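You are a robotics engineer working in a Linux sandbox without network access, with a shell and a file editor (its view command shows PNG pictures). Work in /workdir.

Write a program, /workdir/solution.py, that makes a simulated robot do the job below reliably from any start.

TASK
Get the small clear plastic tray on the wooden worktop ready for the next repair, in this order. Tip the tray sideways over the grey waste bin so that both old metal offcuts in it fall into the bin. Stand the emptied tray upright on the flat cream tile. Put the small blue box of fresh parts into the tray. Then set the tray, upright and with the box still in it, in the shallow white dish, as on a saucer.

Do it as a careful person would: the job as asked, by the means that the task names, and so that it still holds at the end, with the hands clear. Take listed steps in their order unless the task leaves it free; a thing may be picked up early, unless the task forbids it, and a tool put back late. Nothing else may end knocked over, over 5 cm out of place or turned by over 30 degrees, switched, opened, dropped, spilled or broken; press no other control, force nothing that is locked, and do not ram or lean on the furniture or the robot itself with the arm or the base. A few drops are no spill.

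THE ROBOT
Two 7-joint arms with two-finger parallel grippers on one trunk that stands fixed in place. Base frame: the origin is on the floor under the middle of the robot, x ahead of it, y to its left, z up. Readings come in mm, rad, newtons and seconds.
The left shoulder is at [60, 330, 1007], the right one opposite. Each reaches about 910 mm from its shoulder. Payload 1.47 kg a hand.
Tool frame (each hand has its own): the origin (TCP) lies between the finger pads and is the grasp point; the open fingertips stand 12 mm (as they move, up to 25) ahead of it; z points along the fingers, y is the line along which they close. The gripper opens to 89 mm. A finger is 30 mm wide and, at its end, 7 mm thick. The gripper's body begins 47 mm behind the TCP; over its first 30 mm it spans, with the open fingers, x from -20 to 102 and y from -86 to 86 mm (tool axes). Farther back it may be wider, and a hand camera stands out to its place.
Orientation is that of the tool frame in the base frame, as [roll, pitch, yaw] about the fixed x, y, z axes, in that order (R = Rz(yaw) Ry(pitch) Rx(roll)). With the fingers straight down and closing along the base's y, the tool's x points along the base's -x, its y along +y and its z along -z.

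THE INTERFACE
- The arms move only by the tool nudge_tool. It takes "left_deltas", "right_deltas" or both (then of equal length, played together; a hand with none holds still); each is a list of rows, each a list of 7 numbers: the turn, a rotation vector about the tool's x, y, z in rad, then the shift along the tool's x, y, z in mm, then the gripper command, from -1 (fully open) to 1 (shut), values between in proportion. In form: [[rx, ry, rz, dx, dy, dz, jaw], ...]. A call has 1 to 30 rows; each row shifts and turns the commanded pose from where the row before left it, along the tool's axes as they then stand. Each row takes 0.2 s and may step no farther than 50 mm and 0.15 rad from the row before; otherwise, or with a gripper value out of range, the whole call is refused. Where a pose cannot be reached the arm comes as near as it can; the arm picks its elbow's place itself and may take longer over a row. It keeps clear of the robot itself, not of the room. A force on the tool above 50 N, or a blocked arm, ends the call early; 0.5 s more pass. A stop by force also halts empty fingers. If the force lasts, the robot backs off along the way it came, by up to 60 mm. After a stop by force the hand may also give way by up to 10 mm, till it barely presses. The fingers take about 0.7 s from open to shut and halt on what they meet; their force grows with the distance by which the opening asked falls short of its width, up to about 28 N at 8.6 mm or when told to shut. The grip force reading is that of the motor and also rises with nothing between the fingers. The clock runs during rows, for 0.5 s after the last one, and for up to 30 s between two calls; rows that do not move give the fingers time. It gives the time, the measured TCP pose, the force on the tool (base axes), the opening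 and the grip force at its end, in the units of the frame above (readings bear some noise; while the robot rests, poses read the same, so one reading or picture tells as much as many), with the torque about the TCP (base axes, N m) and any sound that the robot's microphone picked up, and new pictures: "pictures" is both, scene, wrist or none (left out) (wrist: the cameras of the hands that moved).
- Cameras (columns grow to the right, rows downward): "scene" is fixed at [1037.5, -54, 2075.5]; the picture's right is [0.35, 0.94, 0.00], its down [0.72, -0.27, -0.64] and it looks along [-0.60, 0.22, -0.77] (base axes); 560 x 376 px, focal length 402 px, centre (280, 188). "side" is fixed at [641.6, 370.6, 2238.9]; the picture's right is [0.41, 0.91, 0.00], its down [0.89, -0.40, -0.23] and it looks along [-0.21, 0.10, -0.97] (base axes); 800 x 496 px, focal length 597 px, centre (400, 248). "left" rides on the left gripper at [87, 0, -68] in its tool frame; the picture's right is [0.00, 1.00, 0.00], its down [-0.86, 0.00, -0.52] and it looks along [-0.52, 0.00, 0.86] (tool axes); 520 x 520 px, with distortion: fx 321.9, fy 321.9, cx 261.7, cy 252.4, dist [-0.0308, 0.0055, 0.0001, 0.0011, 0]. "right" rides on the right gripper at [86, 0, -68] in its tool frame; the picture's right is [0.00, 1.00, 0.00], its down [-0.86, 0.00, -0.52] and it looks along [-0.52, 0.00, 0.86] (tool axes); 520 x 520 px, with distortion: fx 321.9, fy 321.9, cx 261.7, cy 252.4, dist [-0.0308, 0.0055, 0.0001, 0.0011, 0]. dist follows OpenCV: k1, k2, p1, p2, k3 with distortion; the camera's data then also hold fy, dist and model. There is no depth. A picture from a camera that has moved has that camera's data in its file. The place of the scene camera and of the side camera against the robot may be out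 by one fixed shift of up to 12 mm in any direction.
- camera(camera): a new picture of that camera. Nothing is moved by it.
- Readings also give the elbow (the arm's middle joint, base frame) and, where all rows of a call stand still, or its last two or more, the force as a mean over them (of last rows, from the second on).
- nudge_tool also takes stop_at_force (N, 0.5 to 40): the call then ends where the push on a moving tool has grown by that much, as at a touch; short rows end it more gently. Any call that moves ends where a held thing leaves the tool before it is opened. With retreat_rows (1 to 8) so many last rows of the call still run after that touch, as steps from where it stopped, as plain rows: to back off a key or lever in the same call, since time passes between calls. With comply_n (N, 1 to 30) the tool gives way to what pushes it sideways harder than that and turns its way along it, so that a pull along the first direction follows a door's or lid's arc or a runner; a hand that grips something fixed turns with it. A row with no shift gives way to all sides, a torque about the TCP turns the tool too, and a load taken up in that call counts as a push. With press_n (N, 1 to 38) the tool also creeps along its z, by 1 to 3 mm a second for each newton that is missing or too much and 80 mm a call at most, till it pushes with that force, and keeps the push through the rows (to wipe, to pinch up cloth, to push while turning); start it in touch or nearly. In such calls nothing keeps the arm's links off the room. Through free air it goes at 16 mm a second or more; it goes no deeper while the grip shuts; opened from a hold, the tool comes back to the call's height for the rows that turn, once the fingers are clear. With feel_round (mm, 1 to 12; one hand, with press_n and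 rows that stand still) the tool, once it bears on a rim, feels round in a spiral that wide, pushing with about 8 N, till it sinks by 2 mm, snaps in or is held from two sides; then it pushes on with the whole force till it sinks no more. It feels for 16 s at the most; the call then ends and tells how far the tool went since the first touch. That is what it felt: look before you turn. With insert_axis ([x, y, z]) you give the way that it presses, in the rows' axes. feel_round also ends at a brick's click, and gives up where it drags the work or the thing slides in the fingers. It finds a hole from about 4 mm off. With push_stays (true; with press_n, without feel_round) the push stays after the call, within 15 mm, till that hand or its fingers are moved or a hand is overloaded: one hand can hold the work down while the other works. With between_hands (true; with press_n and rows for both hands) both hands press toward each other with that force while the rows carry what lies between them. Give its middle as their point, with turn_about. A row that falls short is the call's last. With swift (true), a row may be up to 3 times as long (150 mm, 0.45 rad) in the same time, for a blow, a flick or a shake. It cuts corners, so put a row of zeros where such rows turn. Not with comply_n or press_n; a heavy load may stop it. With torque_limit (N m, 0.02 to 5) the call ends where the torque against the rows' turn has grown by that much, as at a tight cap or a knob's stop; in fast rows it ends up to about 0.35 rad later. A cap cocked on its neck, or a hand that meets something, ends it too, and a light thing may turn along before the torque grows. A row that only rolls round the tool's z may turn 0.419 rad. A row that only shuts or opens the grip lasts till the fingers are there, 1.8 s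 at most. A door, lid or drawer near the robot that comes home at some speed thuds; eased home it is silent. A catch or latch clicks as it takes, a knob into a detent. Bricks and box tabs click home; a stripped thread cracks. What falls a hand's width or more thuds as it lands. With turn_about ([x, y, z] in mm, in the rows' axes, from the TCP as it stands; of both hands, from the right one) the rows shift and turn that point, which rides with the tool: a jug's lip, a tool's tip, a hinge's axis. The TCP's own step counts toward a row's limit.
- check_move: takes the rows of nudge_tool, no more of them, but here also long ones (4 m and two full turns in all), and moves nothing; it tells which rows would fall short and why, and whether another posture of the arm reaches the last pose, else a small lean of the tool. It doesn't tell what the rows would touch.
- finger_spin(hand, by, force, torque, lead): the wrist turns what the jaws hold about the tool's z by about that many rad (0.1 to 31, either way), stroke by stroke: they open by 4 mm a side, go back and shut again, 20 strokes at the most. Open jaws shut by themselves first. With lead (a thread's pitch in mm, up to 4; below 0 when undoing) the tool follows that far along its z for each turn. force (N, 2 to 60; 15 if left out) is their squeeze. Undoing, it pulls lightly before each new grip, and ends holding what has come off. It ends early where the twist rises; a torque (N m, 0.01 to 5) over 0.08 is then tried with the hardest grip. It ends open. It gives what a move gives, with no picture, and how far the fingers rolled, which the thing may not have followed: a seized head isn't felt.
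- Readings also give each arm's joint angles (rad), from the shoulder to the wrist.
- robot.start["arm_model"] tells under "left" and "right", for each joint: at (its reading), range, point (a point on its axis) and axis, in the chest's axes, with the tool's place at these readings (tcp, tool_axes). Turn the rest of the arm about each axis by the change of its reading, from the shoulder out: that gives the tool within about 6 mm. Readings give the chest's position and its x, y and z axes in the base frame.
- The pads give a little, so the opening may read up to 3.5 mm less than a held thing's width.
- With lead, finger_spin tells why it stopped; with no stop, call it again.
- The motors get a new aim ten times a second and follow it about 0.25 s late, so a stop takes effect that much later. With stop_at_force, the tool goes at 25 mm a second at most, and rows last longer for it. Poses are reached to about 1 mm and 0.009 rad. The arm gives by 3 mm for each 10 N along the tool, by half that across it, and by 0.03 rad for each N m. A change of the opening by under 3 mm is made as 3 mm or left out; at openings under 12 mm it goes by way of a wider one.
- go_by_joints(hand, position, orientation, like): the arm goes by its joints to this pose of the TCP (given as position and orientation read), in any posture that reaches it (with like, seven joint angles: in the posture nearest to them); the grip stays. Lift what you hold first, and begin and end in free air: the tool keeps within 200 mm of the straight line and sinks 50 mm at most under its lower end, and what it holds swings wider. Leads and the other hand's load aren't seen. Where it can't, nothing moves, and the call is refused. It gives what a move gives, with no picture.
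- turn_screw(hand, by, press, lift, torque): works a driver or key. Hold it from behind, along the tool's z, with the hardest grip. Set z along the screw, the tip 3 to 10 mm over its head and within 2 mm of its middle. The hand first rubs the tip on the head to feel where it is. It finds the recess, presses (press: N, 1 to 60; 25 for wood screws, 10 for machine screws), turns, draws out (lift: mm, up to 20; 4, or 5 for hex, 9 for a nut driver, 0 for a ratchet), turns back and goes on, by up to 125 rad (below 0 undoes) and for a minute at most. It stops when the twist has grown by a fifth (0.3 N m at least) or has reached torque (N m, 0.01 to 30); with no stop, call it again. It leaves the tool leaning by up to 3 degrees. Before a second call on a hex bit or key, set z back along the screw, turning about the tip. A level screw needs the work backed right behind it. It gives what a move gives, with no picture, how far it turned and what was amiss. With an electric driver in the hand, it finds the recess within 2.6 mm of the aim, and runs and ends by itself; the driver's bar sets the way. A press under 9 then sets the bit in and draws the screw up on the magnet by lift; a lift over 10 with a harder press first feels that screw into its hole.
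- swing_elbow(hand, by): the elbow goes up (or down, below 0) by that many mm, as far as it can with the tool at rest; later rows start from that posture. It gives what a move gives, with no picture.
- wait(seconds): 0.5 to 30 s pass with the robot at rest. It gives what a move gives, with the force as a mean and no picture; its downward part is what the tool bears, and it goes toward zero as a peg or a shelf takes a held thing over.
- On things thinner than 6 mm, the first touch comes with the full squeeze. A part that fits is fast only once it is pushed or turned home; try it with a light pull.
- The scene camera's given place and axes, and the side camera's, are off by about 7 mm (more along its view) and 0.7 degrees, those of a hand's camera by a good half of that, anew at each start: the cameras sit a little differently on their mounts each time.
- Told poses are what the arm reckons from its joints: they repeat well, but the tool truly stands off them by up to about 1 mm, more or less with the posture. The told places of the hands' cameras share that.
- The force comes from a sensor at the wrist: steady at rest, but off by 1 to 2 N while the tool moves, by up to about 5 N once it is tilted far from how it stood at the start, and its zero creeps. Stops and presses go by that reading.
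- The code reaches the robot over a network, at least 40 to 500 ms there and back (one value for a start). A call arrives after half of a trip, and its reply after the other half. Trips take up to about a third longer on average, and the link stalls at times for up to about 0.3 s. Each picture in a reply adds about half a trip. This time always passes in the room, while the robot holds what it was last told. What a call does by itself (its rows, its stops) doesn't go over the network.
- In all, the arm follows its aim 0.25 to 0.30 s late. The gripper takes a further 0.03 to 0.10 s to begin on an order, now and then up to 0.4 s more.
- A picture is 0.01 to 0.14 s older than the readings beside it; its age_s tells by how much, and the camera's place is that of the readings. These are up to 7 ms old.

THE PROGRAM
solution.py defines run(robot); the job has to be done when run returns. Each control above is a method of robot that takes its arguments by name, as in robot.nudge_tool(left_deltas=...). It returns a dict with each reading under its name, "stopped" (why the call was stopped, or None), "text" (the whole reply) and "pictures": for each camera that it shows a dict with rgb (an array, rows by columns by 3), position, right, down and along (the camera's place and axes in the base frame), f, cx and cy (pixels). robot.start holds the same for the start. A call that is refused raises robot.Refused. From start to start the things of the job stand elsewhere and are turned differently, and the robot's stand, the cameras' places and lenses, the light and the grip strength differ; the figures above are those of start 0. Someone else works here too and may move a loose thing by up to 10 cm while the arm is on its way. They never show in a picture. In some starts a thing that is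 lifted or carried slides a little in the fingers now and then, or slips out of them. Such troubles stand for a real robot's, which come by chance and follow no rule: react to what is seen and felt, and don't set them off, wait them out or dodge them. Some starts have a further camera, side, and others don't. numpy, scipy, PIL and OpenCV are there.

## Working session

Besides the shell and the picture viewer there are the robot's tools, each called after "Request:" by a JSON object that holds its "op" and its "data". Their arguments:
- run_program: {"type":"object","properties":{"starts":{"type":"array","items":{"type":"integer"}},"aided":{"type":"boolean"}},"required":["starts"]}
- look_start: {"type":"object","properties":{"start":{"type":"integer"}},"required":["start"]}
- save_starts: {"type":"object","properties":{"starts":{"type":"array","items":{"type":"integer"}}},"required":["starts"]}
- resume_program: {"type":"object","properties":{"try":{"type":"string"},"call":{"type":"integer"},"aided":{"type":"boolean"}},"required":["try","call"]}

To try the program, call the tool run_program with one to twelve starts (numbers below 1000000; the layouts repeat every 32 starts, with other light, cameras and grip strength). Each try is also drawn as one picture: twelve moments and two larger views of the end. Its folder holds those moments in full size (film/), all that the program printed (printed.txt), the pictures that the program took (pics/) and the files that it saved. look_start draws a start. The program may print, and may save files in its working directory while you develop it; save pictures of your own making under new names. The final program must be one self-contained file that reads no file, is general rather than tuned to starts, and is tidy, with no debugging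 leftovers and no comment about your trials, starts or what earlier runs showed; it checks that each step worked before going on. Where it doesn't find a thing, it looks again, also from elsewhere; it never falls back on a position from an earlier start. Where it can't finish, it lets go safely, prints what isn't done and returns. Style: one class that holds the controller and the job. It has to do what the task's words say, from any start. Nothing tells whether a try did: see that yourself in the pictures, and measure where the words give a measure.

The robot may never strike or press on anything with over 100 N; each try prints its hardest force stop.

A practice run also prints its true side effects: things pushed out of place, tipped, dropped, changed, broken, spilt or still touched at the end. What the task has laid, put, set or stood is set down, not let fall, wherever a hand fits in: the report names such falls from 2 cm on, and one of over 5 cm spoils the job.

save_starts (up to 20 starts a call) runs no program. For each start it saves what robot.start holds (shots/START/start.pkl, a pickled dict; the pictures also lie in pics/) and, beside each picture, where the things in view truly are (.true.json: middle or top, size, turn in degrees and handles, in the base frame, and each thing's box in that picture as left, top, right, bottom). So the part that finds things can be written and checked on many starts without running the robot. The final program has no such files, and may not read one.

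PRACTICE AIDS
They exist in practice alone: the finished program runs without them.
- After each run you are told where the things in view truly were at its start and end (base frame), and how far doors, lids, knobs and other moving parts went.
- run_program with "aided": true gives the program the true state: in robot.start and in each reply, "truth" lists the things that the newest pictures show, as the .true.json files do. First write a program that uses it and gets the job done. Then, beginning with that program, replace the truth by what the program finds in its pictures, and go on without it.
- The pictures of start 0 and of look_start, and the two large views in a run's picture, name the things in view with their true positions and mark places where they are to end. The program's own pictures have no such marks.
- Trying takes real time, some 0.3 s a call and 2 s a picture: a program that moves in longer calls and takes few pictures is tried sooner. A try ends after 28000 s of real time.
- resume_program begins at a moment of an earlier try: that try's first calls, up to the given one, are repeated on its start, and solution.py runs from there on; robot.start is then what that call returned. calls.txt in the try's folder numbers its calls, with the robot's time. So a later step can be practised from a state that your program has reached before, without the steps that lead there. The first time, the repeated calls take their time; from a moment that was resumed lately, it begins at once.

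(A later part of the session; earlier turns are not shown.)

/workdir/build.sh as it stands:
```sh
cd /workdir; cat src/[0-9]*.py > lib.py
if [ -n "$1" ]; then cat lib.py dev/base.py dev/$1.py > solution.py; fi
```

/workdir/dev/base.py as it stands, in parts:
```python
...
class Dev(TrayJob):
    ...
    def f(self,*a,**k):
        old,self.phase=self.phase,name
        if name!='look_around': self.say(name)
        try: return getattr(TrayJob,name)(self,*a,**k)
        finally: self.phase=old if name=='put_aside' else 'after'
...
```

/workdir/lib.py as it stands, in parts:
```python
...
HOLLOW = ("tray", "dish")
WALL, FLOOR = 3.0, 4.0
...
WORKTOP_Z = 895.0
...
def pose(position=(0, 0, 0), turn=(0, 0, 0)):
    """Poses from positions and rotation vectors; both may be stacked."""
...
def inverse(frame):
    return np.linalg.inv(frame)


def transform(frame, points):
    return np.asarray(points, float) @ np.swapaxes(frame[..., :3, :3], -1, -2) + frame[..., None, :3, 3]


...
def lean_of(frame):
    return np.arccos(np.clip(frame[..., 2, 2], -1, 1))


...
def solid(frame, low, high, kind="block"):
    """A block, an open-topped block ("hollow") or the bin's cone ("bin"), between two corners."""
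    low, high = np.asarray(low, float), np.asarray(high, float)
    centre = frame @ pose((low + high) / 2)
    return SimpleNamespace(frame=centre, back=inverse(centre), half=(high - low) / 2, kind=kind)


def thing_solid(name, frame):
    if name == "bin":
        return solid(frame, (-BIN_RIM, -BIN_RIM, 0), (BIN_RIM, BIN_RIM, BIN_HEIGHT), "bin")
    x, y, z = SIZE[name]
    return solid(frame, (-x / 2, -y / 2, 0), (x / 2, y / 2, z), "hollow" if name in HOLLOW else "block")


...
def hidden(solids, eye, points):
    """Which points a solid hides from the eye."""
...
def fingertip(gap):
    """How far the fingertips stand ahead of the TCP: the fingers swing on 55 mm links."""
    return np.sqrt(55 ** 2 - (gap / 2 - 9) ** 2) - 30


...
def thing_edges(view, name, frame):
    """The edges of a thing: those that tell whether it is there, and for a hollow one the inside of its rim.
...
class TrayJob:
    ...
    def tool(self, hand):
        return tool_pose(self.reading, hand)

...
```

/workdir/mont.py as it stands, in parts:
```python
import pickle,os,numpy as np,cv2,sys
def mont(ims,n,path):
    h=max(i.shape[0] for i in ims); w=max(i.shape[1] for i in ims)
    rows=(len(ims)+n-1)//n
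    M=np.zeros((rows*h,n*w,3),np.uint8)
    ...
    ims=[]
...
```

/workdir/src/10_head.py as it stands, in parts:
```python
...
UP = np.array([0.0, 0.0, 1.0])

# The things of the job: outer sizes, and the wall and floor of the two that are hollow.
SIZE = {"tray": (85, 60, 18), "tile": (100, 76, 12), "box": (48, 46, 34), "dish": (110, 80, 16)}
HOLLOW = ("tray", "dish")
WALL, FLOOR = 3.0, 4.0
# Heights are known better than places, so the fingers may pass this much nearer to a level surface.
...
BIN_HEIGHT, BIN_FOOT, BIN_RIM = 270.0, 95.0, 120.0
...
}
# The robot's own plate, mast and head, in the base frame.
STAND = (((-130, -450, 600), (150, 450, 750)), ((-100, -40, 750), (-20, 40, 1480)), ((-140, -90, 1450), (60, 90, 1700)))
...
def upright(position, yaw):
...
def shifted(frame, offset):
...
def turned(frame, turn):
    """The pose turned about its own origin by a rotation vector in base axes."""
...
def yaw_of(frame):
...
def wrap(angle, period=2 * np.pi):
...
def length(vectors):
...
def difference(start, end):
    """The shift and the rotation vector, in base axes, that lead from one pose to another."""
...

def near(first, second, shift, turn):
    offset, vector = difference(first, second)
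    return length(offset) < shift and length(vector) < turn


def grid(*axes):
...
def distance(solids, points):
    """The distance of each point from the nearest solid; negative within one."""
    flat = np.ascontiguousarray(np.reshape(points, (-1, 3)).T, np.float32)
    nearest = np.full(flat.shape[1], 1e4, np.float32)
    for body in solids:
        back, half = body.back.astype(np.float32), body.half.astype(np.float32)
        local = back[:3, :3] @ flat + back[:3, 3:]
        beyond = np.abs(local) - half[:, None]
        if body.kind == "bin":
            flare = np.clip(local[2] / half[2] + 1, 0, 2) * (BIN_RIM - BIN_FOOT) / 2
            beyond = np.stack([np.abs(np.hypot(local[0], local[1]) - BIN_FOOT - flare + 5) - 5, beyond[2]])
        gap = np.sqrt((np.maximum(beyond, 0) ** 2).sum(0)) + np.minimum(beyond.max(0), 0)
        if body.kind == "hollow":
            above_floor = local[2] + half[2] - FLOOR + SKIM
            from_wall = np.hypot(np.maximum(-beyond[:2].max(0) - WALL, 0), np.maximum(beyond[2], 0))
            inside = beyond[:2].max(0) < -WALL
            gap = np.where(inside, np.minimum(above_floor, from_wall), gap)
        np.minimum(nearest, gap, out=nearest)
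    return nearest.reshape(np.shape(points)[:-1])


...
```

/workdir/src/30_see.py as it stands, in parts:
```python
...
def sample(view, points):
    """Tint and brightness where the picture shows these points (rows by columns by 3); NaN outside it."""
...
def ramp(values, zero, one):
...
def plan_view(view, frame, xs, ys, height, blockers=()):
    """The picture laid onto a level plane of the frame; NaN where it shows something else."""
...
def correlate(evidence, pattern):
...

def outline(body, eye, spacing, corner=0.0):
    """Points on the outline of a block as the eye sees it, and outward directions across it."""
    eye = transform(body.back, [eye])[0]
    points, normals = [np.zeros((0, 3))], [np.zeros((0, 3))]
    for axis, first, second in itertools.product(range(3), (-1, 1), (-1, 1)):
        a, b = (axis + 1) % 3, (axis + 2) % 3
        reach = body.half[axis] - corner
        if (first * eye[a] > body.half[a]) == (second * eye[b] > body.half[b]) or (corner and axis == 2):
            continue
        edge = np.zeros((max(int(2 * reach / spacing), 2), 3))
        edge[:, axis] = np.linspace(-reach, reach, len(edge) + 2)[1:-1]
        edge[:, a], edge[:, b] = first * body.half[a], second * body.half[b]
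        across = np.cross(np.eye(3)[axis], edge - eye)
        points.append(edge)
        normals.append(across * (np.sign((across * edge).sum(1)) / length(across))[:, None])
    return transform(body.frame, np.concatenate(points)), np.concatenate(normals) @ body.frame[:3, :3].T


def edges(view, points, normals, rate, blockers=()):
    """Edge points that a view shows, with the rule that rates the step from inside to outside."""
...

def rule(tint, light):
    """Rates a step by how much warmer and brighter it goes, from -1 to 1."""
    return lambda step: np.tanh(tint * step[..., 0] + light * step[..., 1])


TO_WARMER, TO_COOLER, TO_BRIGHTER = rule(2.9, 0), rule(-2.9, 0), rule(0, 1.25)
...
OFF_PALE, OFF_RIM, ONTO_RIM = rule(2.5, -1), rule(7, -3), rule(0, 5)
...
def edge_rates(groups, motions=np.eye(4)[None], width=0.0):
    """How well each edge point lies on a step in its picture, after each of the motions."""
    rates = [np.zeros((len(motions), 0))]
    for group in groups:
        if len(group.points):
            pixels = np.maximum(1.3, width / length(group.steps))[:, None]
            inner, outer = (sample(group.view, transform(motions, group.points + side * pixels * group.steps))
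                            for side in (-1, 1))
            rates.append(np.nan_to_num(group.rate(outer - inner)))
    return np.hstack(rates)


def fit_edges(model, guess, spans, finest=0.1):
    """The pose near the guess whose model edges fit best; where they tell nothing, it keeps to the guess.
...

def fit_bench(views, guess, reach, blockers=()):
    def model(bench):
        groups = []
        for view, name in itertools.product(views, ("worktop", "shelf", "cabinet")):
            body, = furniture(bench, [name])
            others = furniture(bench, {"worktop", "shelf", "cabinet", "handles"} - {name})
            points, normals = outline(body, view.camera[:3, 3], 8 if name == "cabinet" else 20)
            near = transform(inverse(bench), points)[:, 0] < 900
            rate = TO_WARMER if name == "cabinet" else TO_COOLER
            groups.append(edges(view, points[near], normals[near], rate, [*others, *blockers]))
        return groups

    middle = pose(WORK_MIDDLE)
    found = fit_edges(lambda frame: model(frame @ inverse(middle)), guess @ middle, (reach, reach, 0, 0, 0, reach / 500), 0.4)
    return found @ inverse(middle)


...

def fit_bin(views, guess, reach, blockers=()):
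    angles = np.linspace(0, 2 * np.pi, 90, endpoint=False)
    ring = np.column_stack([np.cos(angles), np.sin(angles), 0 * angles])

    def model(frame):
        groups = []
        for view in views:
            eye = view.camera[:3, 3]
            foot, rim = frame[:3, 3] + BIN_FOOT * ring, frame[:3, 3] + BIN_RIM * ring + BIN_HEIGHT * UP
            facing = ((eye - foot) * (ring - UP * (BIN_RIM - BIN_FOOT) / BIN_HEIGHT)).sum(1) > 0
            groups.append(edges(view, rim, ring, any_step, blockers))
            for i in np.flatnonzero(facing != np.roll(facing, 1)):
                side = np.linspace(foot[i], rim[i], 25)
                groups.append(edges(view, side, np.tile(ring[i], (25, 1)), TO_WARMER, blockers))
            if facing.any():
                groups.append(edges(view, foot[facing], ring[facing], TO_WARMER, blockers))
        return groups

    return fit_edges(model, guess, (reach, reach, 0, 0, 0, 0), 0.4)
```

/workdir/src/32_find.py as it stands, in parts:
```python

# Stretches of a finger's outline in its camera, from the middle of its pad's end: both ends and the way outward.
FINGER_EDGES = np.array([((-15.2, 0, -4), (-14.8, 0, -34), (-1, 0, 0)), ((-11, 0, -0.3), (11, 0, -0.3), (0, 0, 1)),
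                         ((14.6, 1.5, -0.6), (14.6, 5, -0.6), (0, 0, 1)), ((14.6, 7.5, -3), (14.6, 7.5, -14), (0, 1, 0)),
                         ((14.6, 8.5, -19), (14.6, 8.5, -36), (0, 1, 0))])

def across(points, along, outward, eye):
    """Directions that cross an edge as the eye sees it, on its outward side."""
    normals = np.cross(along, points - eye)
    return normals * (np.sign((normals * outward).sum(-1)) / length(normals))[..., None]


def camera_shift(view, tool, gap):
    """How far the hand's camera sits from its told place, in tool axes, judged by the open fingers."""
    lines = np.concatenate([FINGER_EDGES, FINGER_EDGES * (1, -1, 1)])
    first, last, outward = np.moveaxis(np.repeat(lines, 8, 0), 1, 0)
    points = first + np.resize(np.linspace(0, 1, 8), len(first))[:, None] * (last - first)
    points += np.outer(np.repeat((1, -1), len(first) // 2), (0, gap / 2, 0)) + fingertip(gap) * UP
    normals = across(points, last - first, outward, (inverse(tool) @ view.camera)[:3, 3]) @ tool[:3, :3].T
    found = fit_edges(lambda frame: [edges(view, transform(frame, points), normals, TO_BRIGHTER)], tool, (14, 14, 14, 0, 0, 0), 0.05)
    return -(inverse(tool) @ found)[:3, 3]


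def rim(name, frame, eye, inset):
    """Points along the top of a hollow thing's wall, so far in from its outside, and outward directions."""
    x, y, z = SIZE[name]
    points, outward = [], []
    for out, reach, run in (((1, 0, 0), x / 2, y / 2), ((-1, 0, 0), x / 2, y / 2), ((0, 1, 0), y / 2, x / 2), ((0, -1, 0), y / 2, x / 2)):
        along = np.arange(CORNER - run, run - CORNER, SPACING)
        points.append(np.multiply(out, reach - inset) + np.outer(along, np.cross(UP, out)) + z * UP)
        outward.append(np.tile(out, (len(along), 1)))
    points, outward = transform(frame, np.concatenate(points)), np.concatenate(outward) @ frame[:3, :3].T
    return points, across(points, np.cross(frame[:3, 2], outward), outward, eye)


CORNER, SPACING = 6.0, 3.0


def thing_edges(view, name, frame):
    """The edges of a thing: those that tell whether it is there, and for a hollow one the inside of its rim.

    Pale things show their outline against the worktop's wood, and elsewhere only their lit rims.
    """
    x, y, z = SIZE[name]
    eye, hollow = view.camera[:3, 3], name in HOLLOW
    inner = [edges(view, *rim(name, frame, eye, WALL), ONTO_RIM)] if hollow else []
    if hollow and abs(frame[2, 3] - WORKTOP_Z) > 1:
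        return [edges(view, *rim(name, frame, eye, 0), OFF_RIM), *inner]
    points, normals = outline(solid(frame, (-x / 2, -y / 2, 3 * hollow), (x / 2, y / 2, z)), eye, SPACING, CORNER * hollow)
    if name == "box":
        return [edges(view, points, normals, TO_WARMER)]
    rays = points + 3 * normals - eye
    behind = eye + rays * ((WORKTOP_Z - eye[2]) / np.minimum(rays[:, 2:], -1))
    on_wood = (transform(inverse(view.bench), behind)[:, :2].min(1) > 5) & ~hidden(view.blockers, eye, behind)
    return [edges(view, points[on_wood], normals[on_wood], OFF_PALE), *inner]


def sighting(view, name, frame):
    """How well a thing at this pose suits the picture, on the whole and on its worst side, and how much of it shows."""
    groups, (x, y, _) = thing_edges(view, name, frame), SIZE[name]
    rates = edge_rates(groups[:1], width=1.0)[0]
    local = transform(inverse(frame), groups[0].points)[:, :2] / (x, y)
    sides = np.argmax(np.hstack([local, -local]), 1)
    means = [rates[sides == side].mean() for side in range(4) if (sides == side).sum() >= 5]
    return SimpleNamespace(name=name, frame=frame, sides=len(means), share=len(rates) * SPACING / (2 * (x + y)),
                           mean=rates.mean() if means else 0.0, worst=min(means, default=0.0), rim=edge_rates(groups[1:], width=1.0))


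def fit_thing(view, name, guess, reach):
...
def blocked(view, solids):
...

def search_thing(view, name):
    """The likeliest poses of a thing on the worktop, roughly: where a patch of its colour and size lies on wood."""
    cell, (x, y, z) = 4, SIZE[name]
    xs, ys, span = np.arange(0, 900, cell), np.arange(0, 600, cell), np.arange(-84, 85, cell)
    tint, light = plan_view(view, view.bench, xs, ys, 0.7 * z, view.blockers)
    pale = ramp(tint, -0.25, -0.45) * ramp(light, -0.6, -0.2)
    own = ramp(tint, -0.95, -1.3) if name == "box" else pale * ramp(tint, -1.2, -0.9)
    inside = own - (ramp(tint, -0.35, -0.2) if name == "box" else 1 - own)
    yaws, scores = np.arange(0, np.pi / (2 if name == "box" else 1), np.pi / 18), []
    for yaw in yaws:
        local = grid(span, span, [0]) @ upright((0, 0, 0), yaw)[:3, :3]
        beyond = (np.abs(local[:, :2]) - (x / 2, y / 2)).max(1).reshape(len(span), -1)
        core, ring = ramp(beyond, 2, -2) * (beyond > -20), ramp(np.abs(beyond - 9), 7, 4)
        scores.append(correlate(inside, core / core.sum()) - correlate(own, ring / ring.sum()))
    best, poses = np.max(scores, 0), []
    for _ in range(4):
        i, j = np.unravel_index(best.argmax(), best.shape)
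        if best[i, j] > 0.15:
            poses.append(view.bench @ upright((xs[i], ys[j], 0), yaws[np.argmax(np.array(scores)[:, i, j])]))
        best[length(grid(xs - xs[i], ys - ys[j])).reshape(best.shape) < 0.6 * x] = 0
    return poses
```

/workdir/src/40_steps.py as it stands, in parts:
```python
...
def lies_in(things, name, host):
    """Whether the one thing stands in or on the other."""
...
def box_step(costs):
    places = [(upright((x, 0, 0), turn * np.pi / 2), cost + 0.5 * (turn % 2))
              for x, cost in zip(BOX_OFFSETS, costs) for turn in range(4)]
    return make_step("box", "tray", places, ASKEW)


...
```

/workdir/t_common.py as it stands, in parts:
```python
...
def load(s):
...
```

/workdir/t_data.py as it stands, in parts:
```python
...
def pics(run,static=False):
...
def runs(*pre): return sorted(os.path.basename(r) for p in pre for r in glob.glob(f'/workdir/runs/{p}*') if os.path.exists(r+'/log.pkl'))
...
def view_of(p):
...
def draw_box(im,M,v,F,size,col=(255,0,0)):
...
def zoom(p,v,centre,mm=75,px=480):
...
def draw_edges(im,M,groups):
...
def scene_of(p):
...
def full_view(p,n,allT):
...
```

View /workdir/view/m.png

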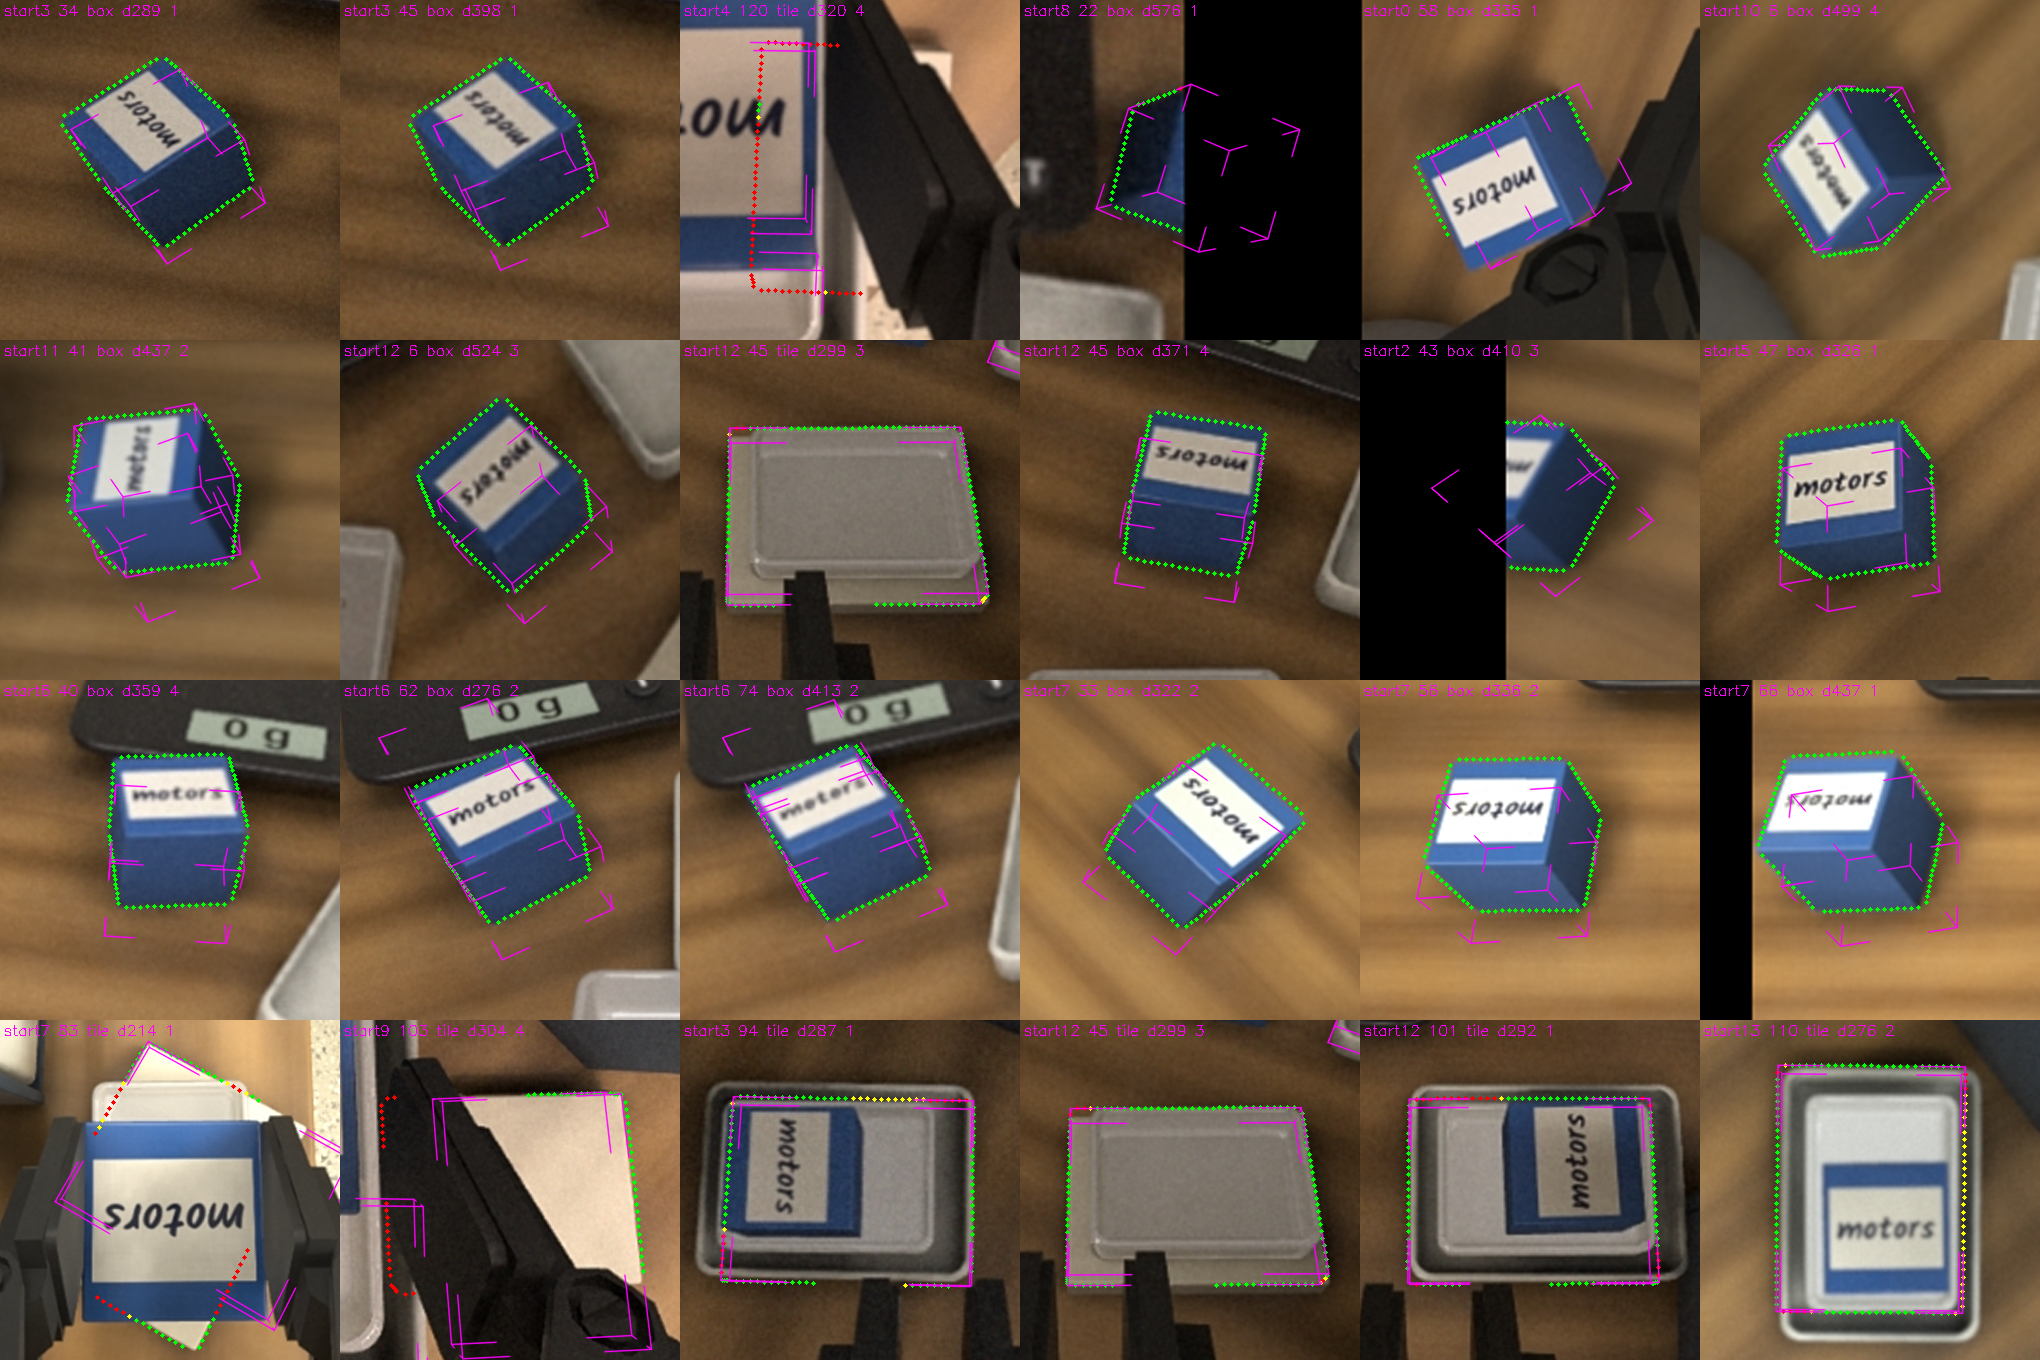

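```bash
cd /workdir && export OMP_NUM_THREADS=1 OPENBLAS_NUM_THREADS=1 && python - <<'E'
import re
def sub(path,old,new,cnt=1):
    s=open(path).read(); assert old in s,(path,old); open(path,'w').write(s.replace(old,new) if cnt==0 else s.replace(old,new,cnt))
def between(path,a,b,new):
    s=open(path).read(); i=s.index(a); j=s.index(b,i) if b else len(s); open(path,'w').write(s[:i]+new+s[j:])
open('ed.py','w').write('''def sub(path,old,new,cnt=1):
    s=open(path).read(); assert old in s,(path,old); open(path,'w').write(s.replace(old,new) if cnt==0 else s.replace(old,new,cnt))
def between(path,a,b,new):
    s=open(path).read(); i=s.index(a); j=s.index(b,i) if b else len(s); open(path,'w').write(s[:i]+new+s[j:])
''')
H='src/10_head.py'
sub(H,'"box": (48, 46, 34)','"box": (47, 47, 34)')
sub(H,'''# The things of the job: outer sizes, and the wall and floor of the two that are hollow.''','''# The things of the job: outer sizes, and the wall, floor and corner radius of the two that are hollow.''')
sub(H,'''{"tray": (85, 60, 18), "tile": (100, 76, 12), "box": (47, 47, 34), "dish": (110, 80, 16)}''','''{"dish": (110, 80, 16), "tile": (100, 76, 12), "tray": (85, 60, 18), "box": (47, 47, 34)}''')
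sub(H,'WALL, FLOOR = 3.0, 4.0','WALL, FLOOR, CORNER = 3.0, 4.0, 6.0')
sub(H,'''def near(first''','''def partway(start, end, share):
    shift, turn = difference(start, end)
    return shifted(turned(start, share * turn), share * shift)


def near(first''')
sub(H,'''        if body.kind == "bin":
            flare''','''        if body.kind == "map":
            cells = np.clip(local[:2] / CELL + 0.5, 0, np.array(body.field.shape)[:, None] - 1).astype(int)
            beyond = np.stack([body.field[cells[0], cells[1]], beyond[2]])
        if body.kind == "bin":
            flare''')
sub(H,'''# The robot's own plate''','''# Other things on the worktop are mapped in cells of this size, and taken to be this high.
CELL, CLUTTER_HEIGHT = 4, 26.0
# The robot's own plate''')
sub('src/40_steps.py','cost + 0.5 * (turn % 2))\n              for x, cost','cost) for x, cost')
sub('src/30_see.py','''def fit_bench(views, guess, reach, blockers=()):''','''def fit_bench(views, guess, reach):''')
sub('src/30_see.py','[*others, *blockers]))','others))')
between('src/30_see.py','def fit_bin',None,'''def bin_edges(view, frame):
    angles = np.linspace(0, 2 * np.pi, 90, endpoint=False)
    ring = np.column_stack([np.cos(angles), np.sin(angles), 0 * angles])
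    foot, top = frame[:3, 3] + BIN_FOOT * ring, frame[:3, 3] + BIN_RIM * ring + BIN_HEIGHT * UP
    facing = ((view.camera[:3, 3] - foot) * (ring - UP * (BIN_RIM - BIN_FOOT) / BIN_HEIGHT)).sum(1) > 0
    sides = [edges(view, np.linspace(foot[i], top[i], 25), np.tile(ring[i], (25, 1)), any_step)
             for i in np.flatnonzero(facing != np.roll(facing, 1))]
    return [edges(view, top, ring, any_step), edges(view, foot[facing], ring[facing], TO_WARMER), *sides]


def fit_bin(views, guess, reach):
    return fit_edges(lambda frame: sum((bin_edges(view, frame) for view in views), []), guess, (reach, reach, 0, 0, 0, 0), 0.4)
''')
F='src/32_find.py'
sub(F,'''CORNER, SPACING = 6.0, 3.0


''','')
sub(F,'''

# Stretches of''','''

SPACING = 3.0
# Stretches of''')
between(F,'def search_thing',None,'''def search_thing(view, name):
    """The likeliest poses of a thing on the worktop, roughly: where a patch of its colour and size lies on wood."""
    x, y, z = SIZE[name]
    xs, ys, span = np.arange(0, 900, CELL), np.arange(0, 600, CELL), np.arange(-84, 85, CELL)
    tint, light = plan_view(view, view.bench, xs, ys, 0.6 * z, view.blockers)
    blue = ramp(tint, -0.95, -1.3)
    pale = ramp(tint, -0.25, -0.45) * ramp(light, -0.6, -0.2) * (1 - blue)
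    own, other = (blue, pale) if name == "box" else (pale, blue)
    yaws, scores = np.arange(0, np.pi, np.pi / 18), []
    for yaw in yaws:
        local = grid(span, span, [0]) @ upright((0, 0, 0), yaw)[:3, :3]
        beyond = (np.abs(local[:, :2]) - (x / 2, y / 2)).max(1).reshape(len(span), -1)
        core, ring = ramp(beyond, 2, -2) * (beyond > -20), ramp(np.abs(beyond - 9), 7, 4)
        scores.append(correlate(2 * own + 1.4 * other - 1, core / core.sum()) - correlate(own + other / 2, ring / ring.sum()))
    best, poses = np.max(scores, 0), []
    for _ in range(4):
        i, j = np.unravel_index(best.argmax(), best.shape)
        if best[i, j] > 0.15:
            poses.append(view.bench @ upright((xs[i], ys[j], 0), yaws[np.argmax(np.array(scores)[:, i, j])]))
        best[length(grid(xs - xs[i], ys - ys[j])).reshape(best.shape) < 0.6 * x] = 0
    return poses


def find_on_worktop(view, name):
    """The pose of a thing that shows all its sides and suits the picture better than another would, or None."""
    def merit(seen):
        return (seen.mean + seen.worst) / 2 * (seen.sides == 4)

    guesses = search_thing(view, name)
    if name == "box":
        guesses = [guess @ upright((0, 0, 0), yaw) for guess in guesses for yaw in (0, -0.5, 0.5)]
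    for seen in sorted((fit_thing(view, name, guess, 11 if name == "box" else 7) for guess in guesses), key=merit, reverse=True):
        rivals = [other for other in SIZE if "box" not in (name, other) and other != name]
        if merit(seen) > (0.75 if name == "box" else 0.58) and all(
                fit_thing(view, other, seen.frame, 7).mean < seen.mean for other in rivals):
            return seen.frame
    return None
''')
E
sh build.sh; cat > t_search.py <<'E'
from t_data import *
from multiprocessing import Pool
def one(r):
    rows=[]
    for k,p in enumerate(pics(r)):
        if not(p.phase in('look_around','after') or k%4==0): continue
        T,allT=scene_of(p); carried=() if not p.held else (p.held.name,'box') if p.held.load is not None else (p.held.name,)
        v=full_view(p,None,{n:f for n,f in allT.items() if n in carried or n=='bin'}); eye=v.camera[:3,3]
        for n in SIZE:
            if n in carried: continue
            t=time.time(); f=find_on_worktop(v,n); t=time.time()-t
            here=n in T and abs(T[n][2,3]-895)<1
            s=fit_thing(v,n,T[n],6) if here else None
            if f is not None:
                right=here and length(f[:3,3]-T[n][:3,3])<10 and abs(wrap(yaw_of(f)-yaw_of(T[n]),np.pi/(2 if n=='box' else 1)))<.1
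                rows.append(dict(r=r,i=p.i,n=n,kind='right' if right else 'wrong',here=here,frame=f,t=t,d=length(f[:3,3]-eye)))
            elif here and s.sides==4: rows.append(dict(r=r,i=p.i,n=n,kind='miss',here=any(lies_in(allT,m,n) for m in SIZE if m!=n),frame=s.frame,t=t,d=length(s.frame[:3,3]-eye),mean=s.mean,worst=s.worst))
    return rows
if __name__=='__main__':
    import collections
    rows=sum(Pool(2).map(one,runs('013','012_start1','012_start4','012_start8','009_start3')),[]); pickle.dump(rows,open('rows3.pkl','wb'))
    print('time',np.mean([w['t'] for w in rows]),sorted(collections.Counter((w['n'],w['kind'],bool(w['here'])) for w in rows).items()))
    for w in rows:
        if w['kind']=='wrong' and (w['here'] or w['n']!='box') or w['kind']=='miss' and not w['here']: print({k:round(float(x),2) if isinstance(x,float) or isinstance(x,np.floating) else x for k,x in w.items() if k not in('frame','t')})
E
time python t_search.py
```

```text
time 0.32246115993946156 [(('box', 'miss', False), 1), (('box', 'right', True), 45), (('box', 'wrong', False), 10), (('box', 'wrong', True), 1), (('dish', 'right', True), 73), (('tile', 'miss', False), 3), (('tile', 'miss', True), 5), (('tile', 'right', True), 34), (('tray', 'right', True), 16)]
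{'r': '013_start0', 'i': 121, 'n': 'tile', 'kind': 'miss', 'here': False, 'd': 313.12, 'mean': 0.63, 'worst': 0.04}
{'r': '013_start13', 'i': 110, 'n': 'tile', 'kind': 'miss', 'here': False, 'd': 328.2, 'mean': 0.63, 'worst': 0.42}
{'r': '013_start6', 'i': 40, 'n': 'box', 'kind': 'miss', 'here': False, 'd': 359.26, 'mean': 0.97, 'worst': 0.95}
{'r': '013_start7', 'i': 66, 'n': 'box', 'kind': 'wrong', 'here': np.True_, 'd': 437.42}
{'r': '013_start9', 'i': 103, 'n': 'tile', 'kind': 'miss', 'here': False, 'd': 304.13, 'mean': 0.48, 'worst': -0.15}
real	1m17.017s
user	2m17.633s
sys	0m0.237s
```

```bash
cd /workdir && export OMP_NUM_THREADS=1 OPENBLAS_NUM_THREADS=1 && cat > t_dbg.py <<'E'
from t_data import *
from mont import mont
rows=pickle.load(open('rows3.pkl','rb'))
sel=[w for w in rows if w['kind']=='wrong' and (w['here'] or w['n']!='box') or w['kind']=='miss']
ims=[]
for w in sel:
    p=[p for p in pics(w['r']) if p.i==w['i']][0]; T,allT=scene_of(p); n=w['n']; F=w['frame']
    v=full_view(p,None,{'bin':allT['bin']})
    im,M=zoom(p,v,F[:3,3]+8*UP,80,380); draw_edges(im,M,thing_edges(v,n,F))
    for g in search_thing(v,n): draw_box(im,M,v,g,SIZE[n],(255,0,255))
    cv2.putText(im,f"{w['r'][4:]} {p.i} {n} d{w['d']:.0f} {w['kind']} {length(F[:3,3]-T[n][:3,3]):.0f} {np.degrees(wrap(yaw_of(F)-yaw_of(T[n]),np.pi/2)):.0f}",(3,15),0,.5,(255,0,255),1); ims.append(im)
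mont(ims,5,'view/m.png')
E
python t_dbg.py
```

```text
(no output)
```

View /workdir/view/m.png

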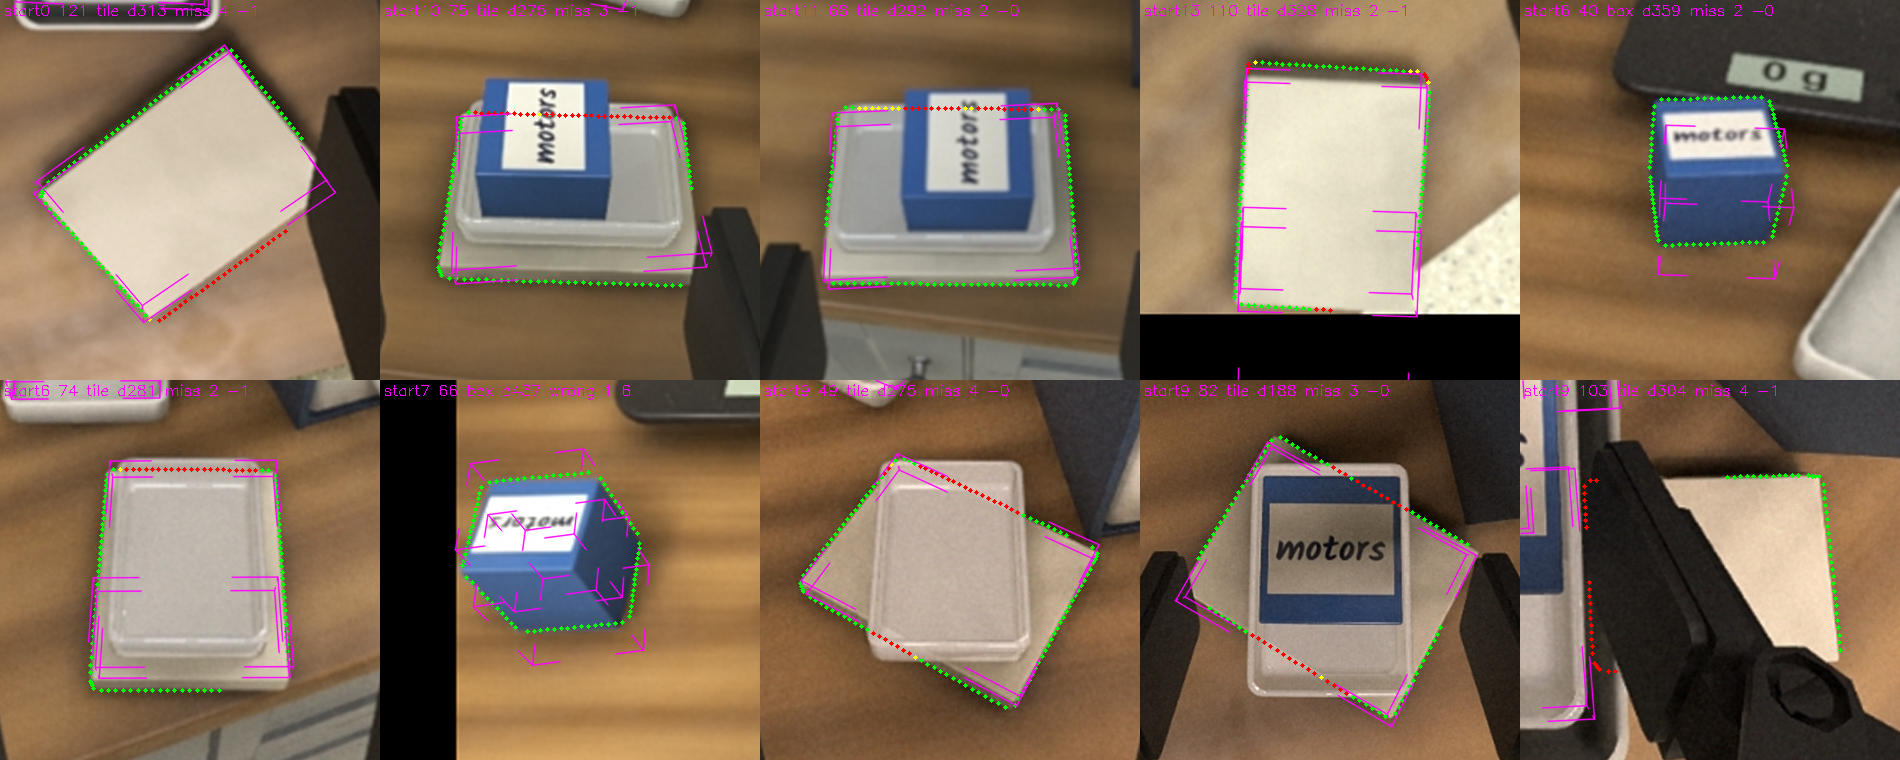

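```bash
cd /workdir && export OMP_NUM_THREADS=1 OPENBLAS_NUM_THREADS=1 && python - <<'E'
from ed import *
S='src/30_see.py'; F='src/32_find.py'
between(S,'def outline','def rule','''def across(points, along, outward, eye):
    """Directions that cross an edge as the eye sees it, on its outward side."""
    normals = np.cross(along, points - eye)
    return normals * (np.sign((normals * outward).sum(-1)) / length(normals))[..., None]


def outline(body, eye, spacing):
    """Points on the outline of a block as the eye sees it, and outward directions across it."""
    eye = transform(body.back, [eye])[0]
    points, normals = [np.zeros((0, 3))], [np.zeros((0, 3))]
    for axis, first, second in itertools.product(range(3), (-1, 1), (-1, 1)):
        a, b, reach = (axis + 1) % 3, (axis + 2) % 3, body.half[axis]
        if (first * eye[a] > body.half[a]) != (second * eye[b] > body.half[b]):
            edge = np.zeros((max(int(2 * reach / spacing), 2), 3))
            edge[:, axis] = np.linspace(-reach, reach, len(edge) + 2)[1:-1]
            edge[:, a], edge[:, b] = first * body.half[a], second * body.half[b]
            points.append(edge)
            normals.append(across(edge, np.eye(3)[axis], edge, eye))
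    return transform(body.frame, np.concatenate(points)), np.concatenate(normals) @ body.frame[:3, :3].T


def edges(view, points, normals, rate, blockers=(), band=0.0):
    """Edge points that a view shows, with the rule that rates the step from inside to outside.

    The step is taken over a band of the given width that lies outside the points.
    """
    eye, band = view.camera[:3, 3], np.broadcast_to(band, len(points))[:, None]
    shown = np.ones(len(points), bool)
    for probes in (points - 2 * normals, points + (band + 2) * normals) if len(points) else ():
        shown &= ~hidden([*blockers, *view.blockers], eye, probes) & ~np.isnan(sample(view, probes[None])[0, :, 0])
    return SimpleNamespace(view=view, points=points[shown], normals=normals[shown], band=band[shown], rate=rate,
                           pixel=length(points[shown] - eye)[:, None] / view.focal[0])


''')
between(S,'            pixels = np.maximum(1.3','            rates.append(np.nan','''            reach = np.maximum(1.3 * group.pixel, width)
            inner, outer = (sample(group.view, transform(motions, group.points + offset * group.normals))
                            for offset in (-reach, group.band + reach))
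''')
between(F,'def across','def camera_shift','')
between(F,'    points, normals = outline(solid(frame','def sighting','''    points, normals = rim(name, frame, eye, 0)
    face = np.maximum(-z * normals[:, 2], 0)
    rays = points + (face[:, None] + 3) * normals - eye
    behind = eye + rays * ((WORKTOP_Z - eye[2]) / np.minimum(rays[:, 2:], -1))
    on_wood = (transform(inverse(view.bench), behind)[:, :2].min(1) > 5) & ~hidden(view.blockers, eye, behind)
    return [edges(view, points[on_wood], normals[on_wood], OFF_PALE, band=face[on_wood]), *inner]


''')
between(F,'    x, y, z = SIZE[name]\n    eye, hollow','    points, normals = rim(name, frame, eye, 0)\n    face','''    eye, z = view.camera[:3, 3], SIZE[name][2]
    if name == "box":
        return [edges(view, *outline(thing_solid(name, frame), eye, SPACING), TO_WARMER)]
    inner = [edges(view, *rim(name, frame, eye, WALL), ONTO_RIM)] if name in HOLLOW else []
    if abs(frame[2, 3] - WORKTOP_Z) > 1:
        return [edges(view, *rim(name, frame, eye, 0), OFF_RIM), *inner]
''')
sub(F,'''"""Points along the top of a hollow thing's wall, so far in from its outside, and outward directions."""''','''"""Points round a thing's top, so far in from its outside, and outward directions across that line."""''')
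sub(F,'''    tint, light = plan_view(view, view.bench, xs, ys, 0.6 * z, view.blockers)
    blue = ramp(tint, -0.95, -1.3)
    pale = ramp(tint, -0.25, -0.45) * ramp(light, -0.6, -0.2) * (1 - blue)
    own, other = (blue, pale) if name == "box" else (pale, blue)
''','''    tint, light = np.stack([plan_view(view, view.bench, xs, ys, height, view.blockers) for height in (0.1 * z, z)], 1)
    blue = ramp(tint, -0.95, -1.3)
    pale = ramp(tint, -0.25, -0.45) * ramp(light, -0.6, -0.2) * (1 - blue)
    own, other = np.mean((blue, pale) if name == "box" else (pale, blue), 1)
''')
E
sh build.sh; time python t_search.py; python t_fit.py
```

```text
time 0.28752676162930485 [(('box', 'right', True), 47), (('box', 'wrong', False), 5), (('dish', 'right', True), 73), (('tile', 'miss', True), 6), (('tile', 'right', True), 34), (('tray', 'right', True), 16)]
('box', 0, '<280', False)    n  6 mean [0.99 0.99 1.  ] worst [0.99 0.99 1.  ] err [1.4 2.9 4.1] yaw [1.2 1.6] wrong 
('box', 0, '<280', True)     n 61 mean [0.91 0.96 0.98] worst [0.85 0.93 0.97] err [1.9 3.1 5.3] yaw [0.4 1.4] wrong [0.22]
('box', 0, 'far', False)     n 16 mean [0.85 0.91 0.98] worst [0.83 0.9  0.98] err [1.2 3.7 3.8] yaw [0.8 2.2] wrong 
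('box', 0, 'far', True)      n 60 mean [0.94 0.96 0.98] worst [0.92 0.94 0.97] err [2.  3.6 5.5] yaw [0.5 1.8] wrong [0.91]
('box', 8, '<280', False)    n  1 mean [0.8 0.8 0.8] worst [0.79 0.79 0.79] err [0.1 0.1 0.1] yaw [0.2 0.2] wrong 
('box', 8, '<280', True)     n  6 mean [0.59 0.59 0.68] worst [0.18 0.23 0.54] err [0.9 1.1 1.2] yaw [0.2 1. ] wrong [0.04]
('box', 8, 'far', True)      n  3 mean [0.74 0.74 0.76] worst [0.49 0.49 0.51] err [0.7 1.1 1.2] yaw [0.1 0.9] wrong [0.42]
('box', 16, '<280', False)   n  6 mean [0.76 0.79 0.97] worst [0.74 0.77 0.96] err [0.5 1.3 1.6] yaw [0.4 2.3] wrong 
('box', 16, '<280', True)    n 28 mean [0.21 0.64 0.8 ] worst [-0.03  0.05  0.65] err [1.6 2.6 6. ] yaw [0.4 2. ] wrong [0.39]
('box', 16, 'far', True)     n  9 mean [0.64 0.68 0.77] worst [0.44 0.48 0.63] err [0.7 0.9 1.4] yaw [0.2 0.9] wrong [0.09]
('dish', 0, '<280', False)   n 28 mean [0.88 0.91 0.98] worst [0.87 0.89 0.97] err [2.2 3.6 4.3] yaw [0.4 1.7] wrong 
('dish', 0, '<280', True)    n 87 mean [0.86 0.91 0.96] worst [0.66 0.83 0.94] err [1.9 3.8 4.9] yaw [0.5 1.4] wrong [0.42]
('dish', 0, 'far', False)    n 26 mean [0.84 0.84 0.98] worst [0.74 0.78 0.97] err [2.6 4.3 5.4] yaw [0.5 1.3] wrong 
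('dish', 0, 'far', True)     n144 mean [0.78 0.87 0.95] worst [0.61 0.74 0.91] err [2.5 4.7 8. ] yaw [0.4 1.5] wrong [0.31]
('tile', 0, '<280', False)   n 58 mean [0.42 0.78 0.91] worst [-0.01  0.77  0.9 ] err [1.9 2.9 4.3] yaw [0.5 2.6] wrong 
('tile', 0, '<280', True)    n 42 mean [0.74 0.8  0.87] worst [0.7  0.71 0.83] err [1.6 2.9 4.2] yaw [0.3 1. ] wrong [0.61]
('tile', 0, 'far', False)    n 43 mean [0.67 0.84 0.92] worst [0.41 0.79 0.91] err [1.7 3.7 5. ] yaw [0.5 2.5] wrong 
('tile', 0, 'far', True)     n 54 mean [0.74 0.8  0.88] worst [0.52 0.71 0.82] err [1.8 3.1 4.5] yaw [0.2 1.2] wrong [0.02]
('tray', 0, '<280', False)   n  5 mean [0.87 0.87 0.94] worst [0.86 0.86 0.91] err [2.2 2.4 2.5] yaw [0.4 0.6] wrong 
('tray', 0, '<280', True)    n 30 mean [0.8  0.83 0.92] worst [0.63 0.75 0.89] err [1.2 2.6 4.2] yaw [0.2 0.7] wrong [0.13]
('tray', 0, 'far', False)    n  1 mean [0.95 0.95 0.95] worst [0.95 0.95 0.95] err [3.2 3.2 3.2] yaw [0.7 0.7] wrong 
('tray', 0, 'far', True)     n 16 mean [0.77 0.78 0.89] worst [0.68 0.71 0.83] err [1.9 4.  4.6] yaw [0.3 0.7] wrong [0.07]
('tray', 4, '<280', True)    n  5 mean [0.79 0.81 0.96] worst [0.67 0.7  0.91] err [0.4 1.  1.1] yaw [0.3 0.8] wrong [0.01]
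('tray', 4, 'far', False)    n  1 mean [0.92 0.92 0.92] worst [0.89 0.89 0.89] err [0.7 0.7 0.7] yaw [0. 0.] wrong 
('tray', 4, 'far', True)     n  4 mean [0.95 0.95 0.97] worst [0.9  0.9  0.91] err [1.2 1.4 1.5] yaw [0.4 0.6] wrong [0.13]
('tray', 12, '<280', False)  n 42 mean [0.33 0.53 0.79] worst [0.12 0.33 0.74] err [1.  2.5 5.5] yaw [0.3 1.8] wrong 
('tray', 12, '<280', True)   n 24 mean [0.31 0.43 0.66] worst [-0.27  0.    0.37] err [0.8 1.3 5. ] yaw [0.3 0.8] wrong [0.07]
('tray', 12, 'far', False)   n 14 mean [0.44 0.45 0.7 ] worst [0.12 0.22 0.58] err [1.  2.2 3.4] yaw [0.2 1.2] wrong 
('tray', 12, 'far', True)    n 10 mean [0.62 0.63 0.7 ] worst [0.15 0.2  0.52] err [0.9 1.2 1.5] yaw [0.2 0.8] wrong [0.06]
('tray', 16, '<280', True)   n  2 mean [0.97 0.97 0.98] worst [0.95 0.95 0.96] err [1.5 1.8 1.8] yaw [0.9 1. ] wrong [0.13]
real	1m9.840s
user	2m4.291s
sys	0m0.208s
```

```bash
cd /workdir && export OMP_NUM_THREADS=1 OPENBLAS_NUM_THREADS=1 && grep -h -i heard runs/013_*/dev.txt | sed -E 's/.*F\[[^]]*\]//' | sort | uniq -c; python - <<'E'
from ed import *
F='src/32_find.py'
s=open(F).read()+'''

def fit_held(view, name, tool, grip, width):
    """A sighting of the held thing, which may have slid and turned between the fingers."""
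    def model(frame):
        return thing_edges(view, name, frame @ inner)

    tips = pose((fingertip(width) - 5) * UP)
    inner = inverse(grip @ tips)
    frame = fit_edges(model, tool @ tips, (9, 0, 9, 0, 0.12, 0)) @ inner
    return fit_thing(view, name, frame, 3)
'''
open(F,'w').write(s)
E
sh build.sh; cat > t_held.py <<'E'
from t_data import *
from mont import mont
rows=[];ims=[]
for r in runs('013','012','009_start3'):
    grip=None
    for p in pics(r):
        if not p.held: grip=None; continue
        n=p.held.name
        if grip is None: grip=p.held.grip
        if n not in p.true: continue
        v=view_of(p); v.bench=p.bench; g=p.tool@inverse(grip)
        if lean_of(g)>.4: continue
        if p.held.load is not None: v=blocked(v,[solid(g@p.held.load,(-26,-26,0),(26,26,37))])
        s=fit_held(v,n,p.tool,grip,p.held.width); grip=inverse(s.frame)@p.tool
        e=(s.frame@pose((0,0,SIZE[n][2]/2)))[:3,3]-p.true[n].centre
        rows.append((r,p.i,n+('+' if p.held.load is not None else '')+('p' if p.held.width<6 else ''),s.mean,s.worst,s.share,*e,np.degrees(lean_of(s.frame))-p.true[n].tilt,np.degrees(wrap(yaw_of(s.frame)-yaw_of(p.true[n].frame),np.pi/2))))
        im,M=zoom(p,v,(s.frame@pose((0,0,SIZE[n][2]/2)))[:3,3],SIZE[n][0]*.55+18,340); draw_edges(im,M,thing_edges(v,n,s.frame)); cv2.putText(im,f"{r[2:]} {p.i} m{s.mean:.2f} {e.round()} {rows[-1][-2]:.0f}",(3,15),0,.45,(255,0,255),1); ims.append(im)
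for n in sorted({w[2] for w in rows}):
    a=np.array([w[3:] for w in rows if w[2]==n]); print(n,len(a),'mean',np.percentile(a[:,0],[0,5,50]),'share',np.percentile(a[:,2],[0,50]),'xy',np.percentile(np.hypot(a[:,3],a[:,4]),[50,90,100]).round(1),'z',np.percentile(a[:,5],[0,10,50,90,100]).round(1),'tilt',np.percentile(a[:,6],[0,10,90,100]).round(1),'yaw',np.abs(a[:,7]).max().round(1))
bad=sorted(range(len(rows)),key=lambda i:-length(np.array(rows[i][6:10])))[:12]+sorted(range(len(rows)),key=lambda i:rows[i][3])[:6]
mont([ims[i] for i in bad],6,'view/m.png')
E
time python t_held.py
```

```text
      1   heard: thud
      8   heard: thud, thud
      1   heard: thud, thud, thud
box 58 mean [0.9  0.92 0.98] share [0.45 0.57] xy [2.1 2.9 3.6] z [-7.7 -6.1 -3.6 -0.8 -0.1] tilt [-1.5 -0.2  2.5  4. ] yaw 2.7
dishp 18 mean [1. 1. 1.] share [0.43 0.43] xy [1.5 2.3 2.4] z [-4.8 -3.2 -1.8 -0.3  0.3] tilt [-0.5  0.3  1.2  1.5] yaw 0.9
tray 66 mean [0.52 0.73 0.95] share [0.23 0.51] xy [ 1.5  2.2 10.2] z [-9.6 -2.8 -0.8  0.7  2.3] tilt [-2.7 -0.7  1.8  4.7] yaw 1.4
tray+ 34 mean [0.   0.43 0.98] share [0.01 0.33] xy [ 1.8  7.3 16.8] z [-8.4 -3.7 -1.3  0.4  2.6] tilt [-0.6 -0.2  4.1  8.9] yaw 0.7
tray+p 18 mean [0.   0.   0.92] share [0.04 0.22] xy [1.3 4.8 9. ] z [-2.7 -2.   1.1  4.8  7.4] tilt [-6.8 -4.4  0.7  1.4] yaw 1.4
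trayp 43 mean [-0.04  0.71  0.99] share [0.35 0.39] xy [  1.4   4.  411.1] z [ -4.7  -1.9   0.1   1.8 311.2] tilt [-2.4 -0.6  1.4  2.8] yaw 30.7
real	0m11.912s
user	0m11.901s
sys	0m0.240s
```

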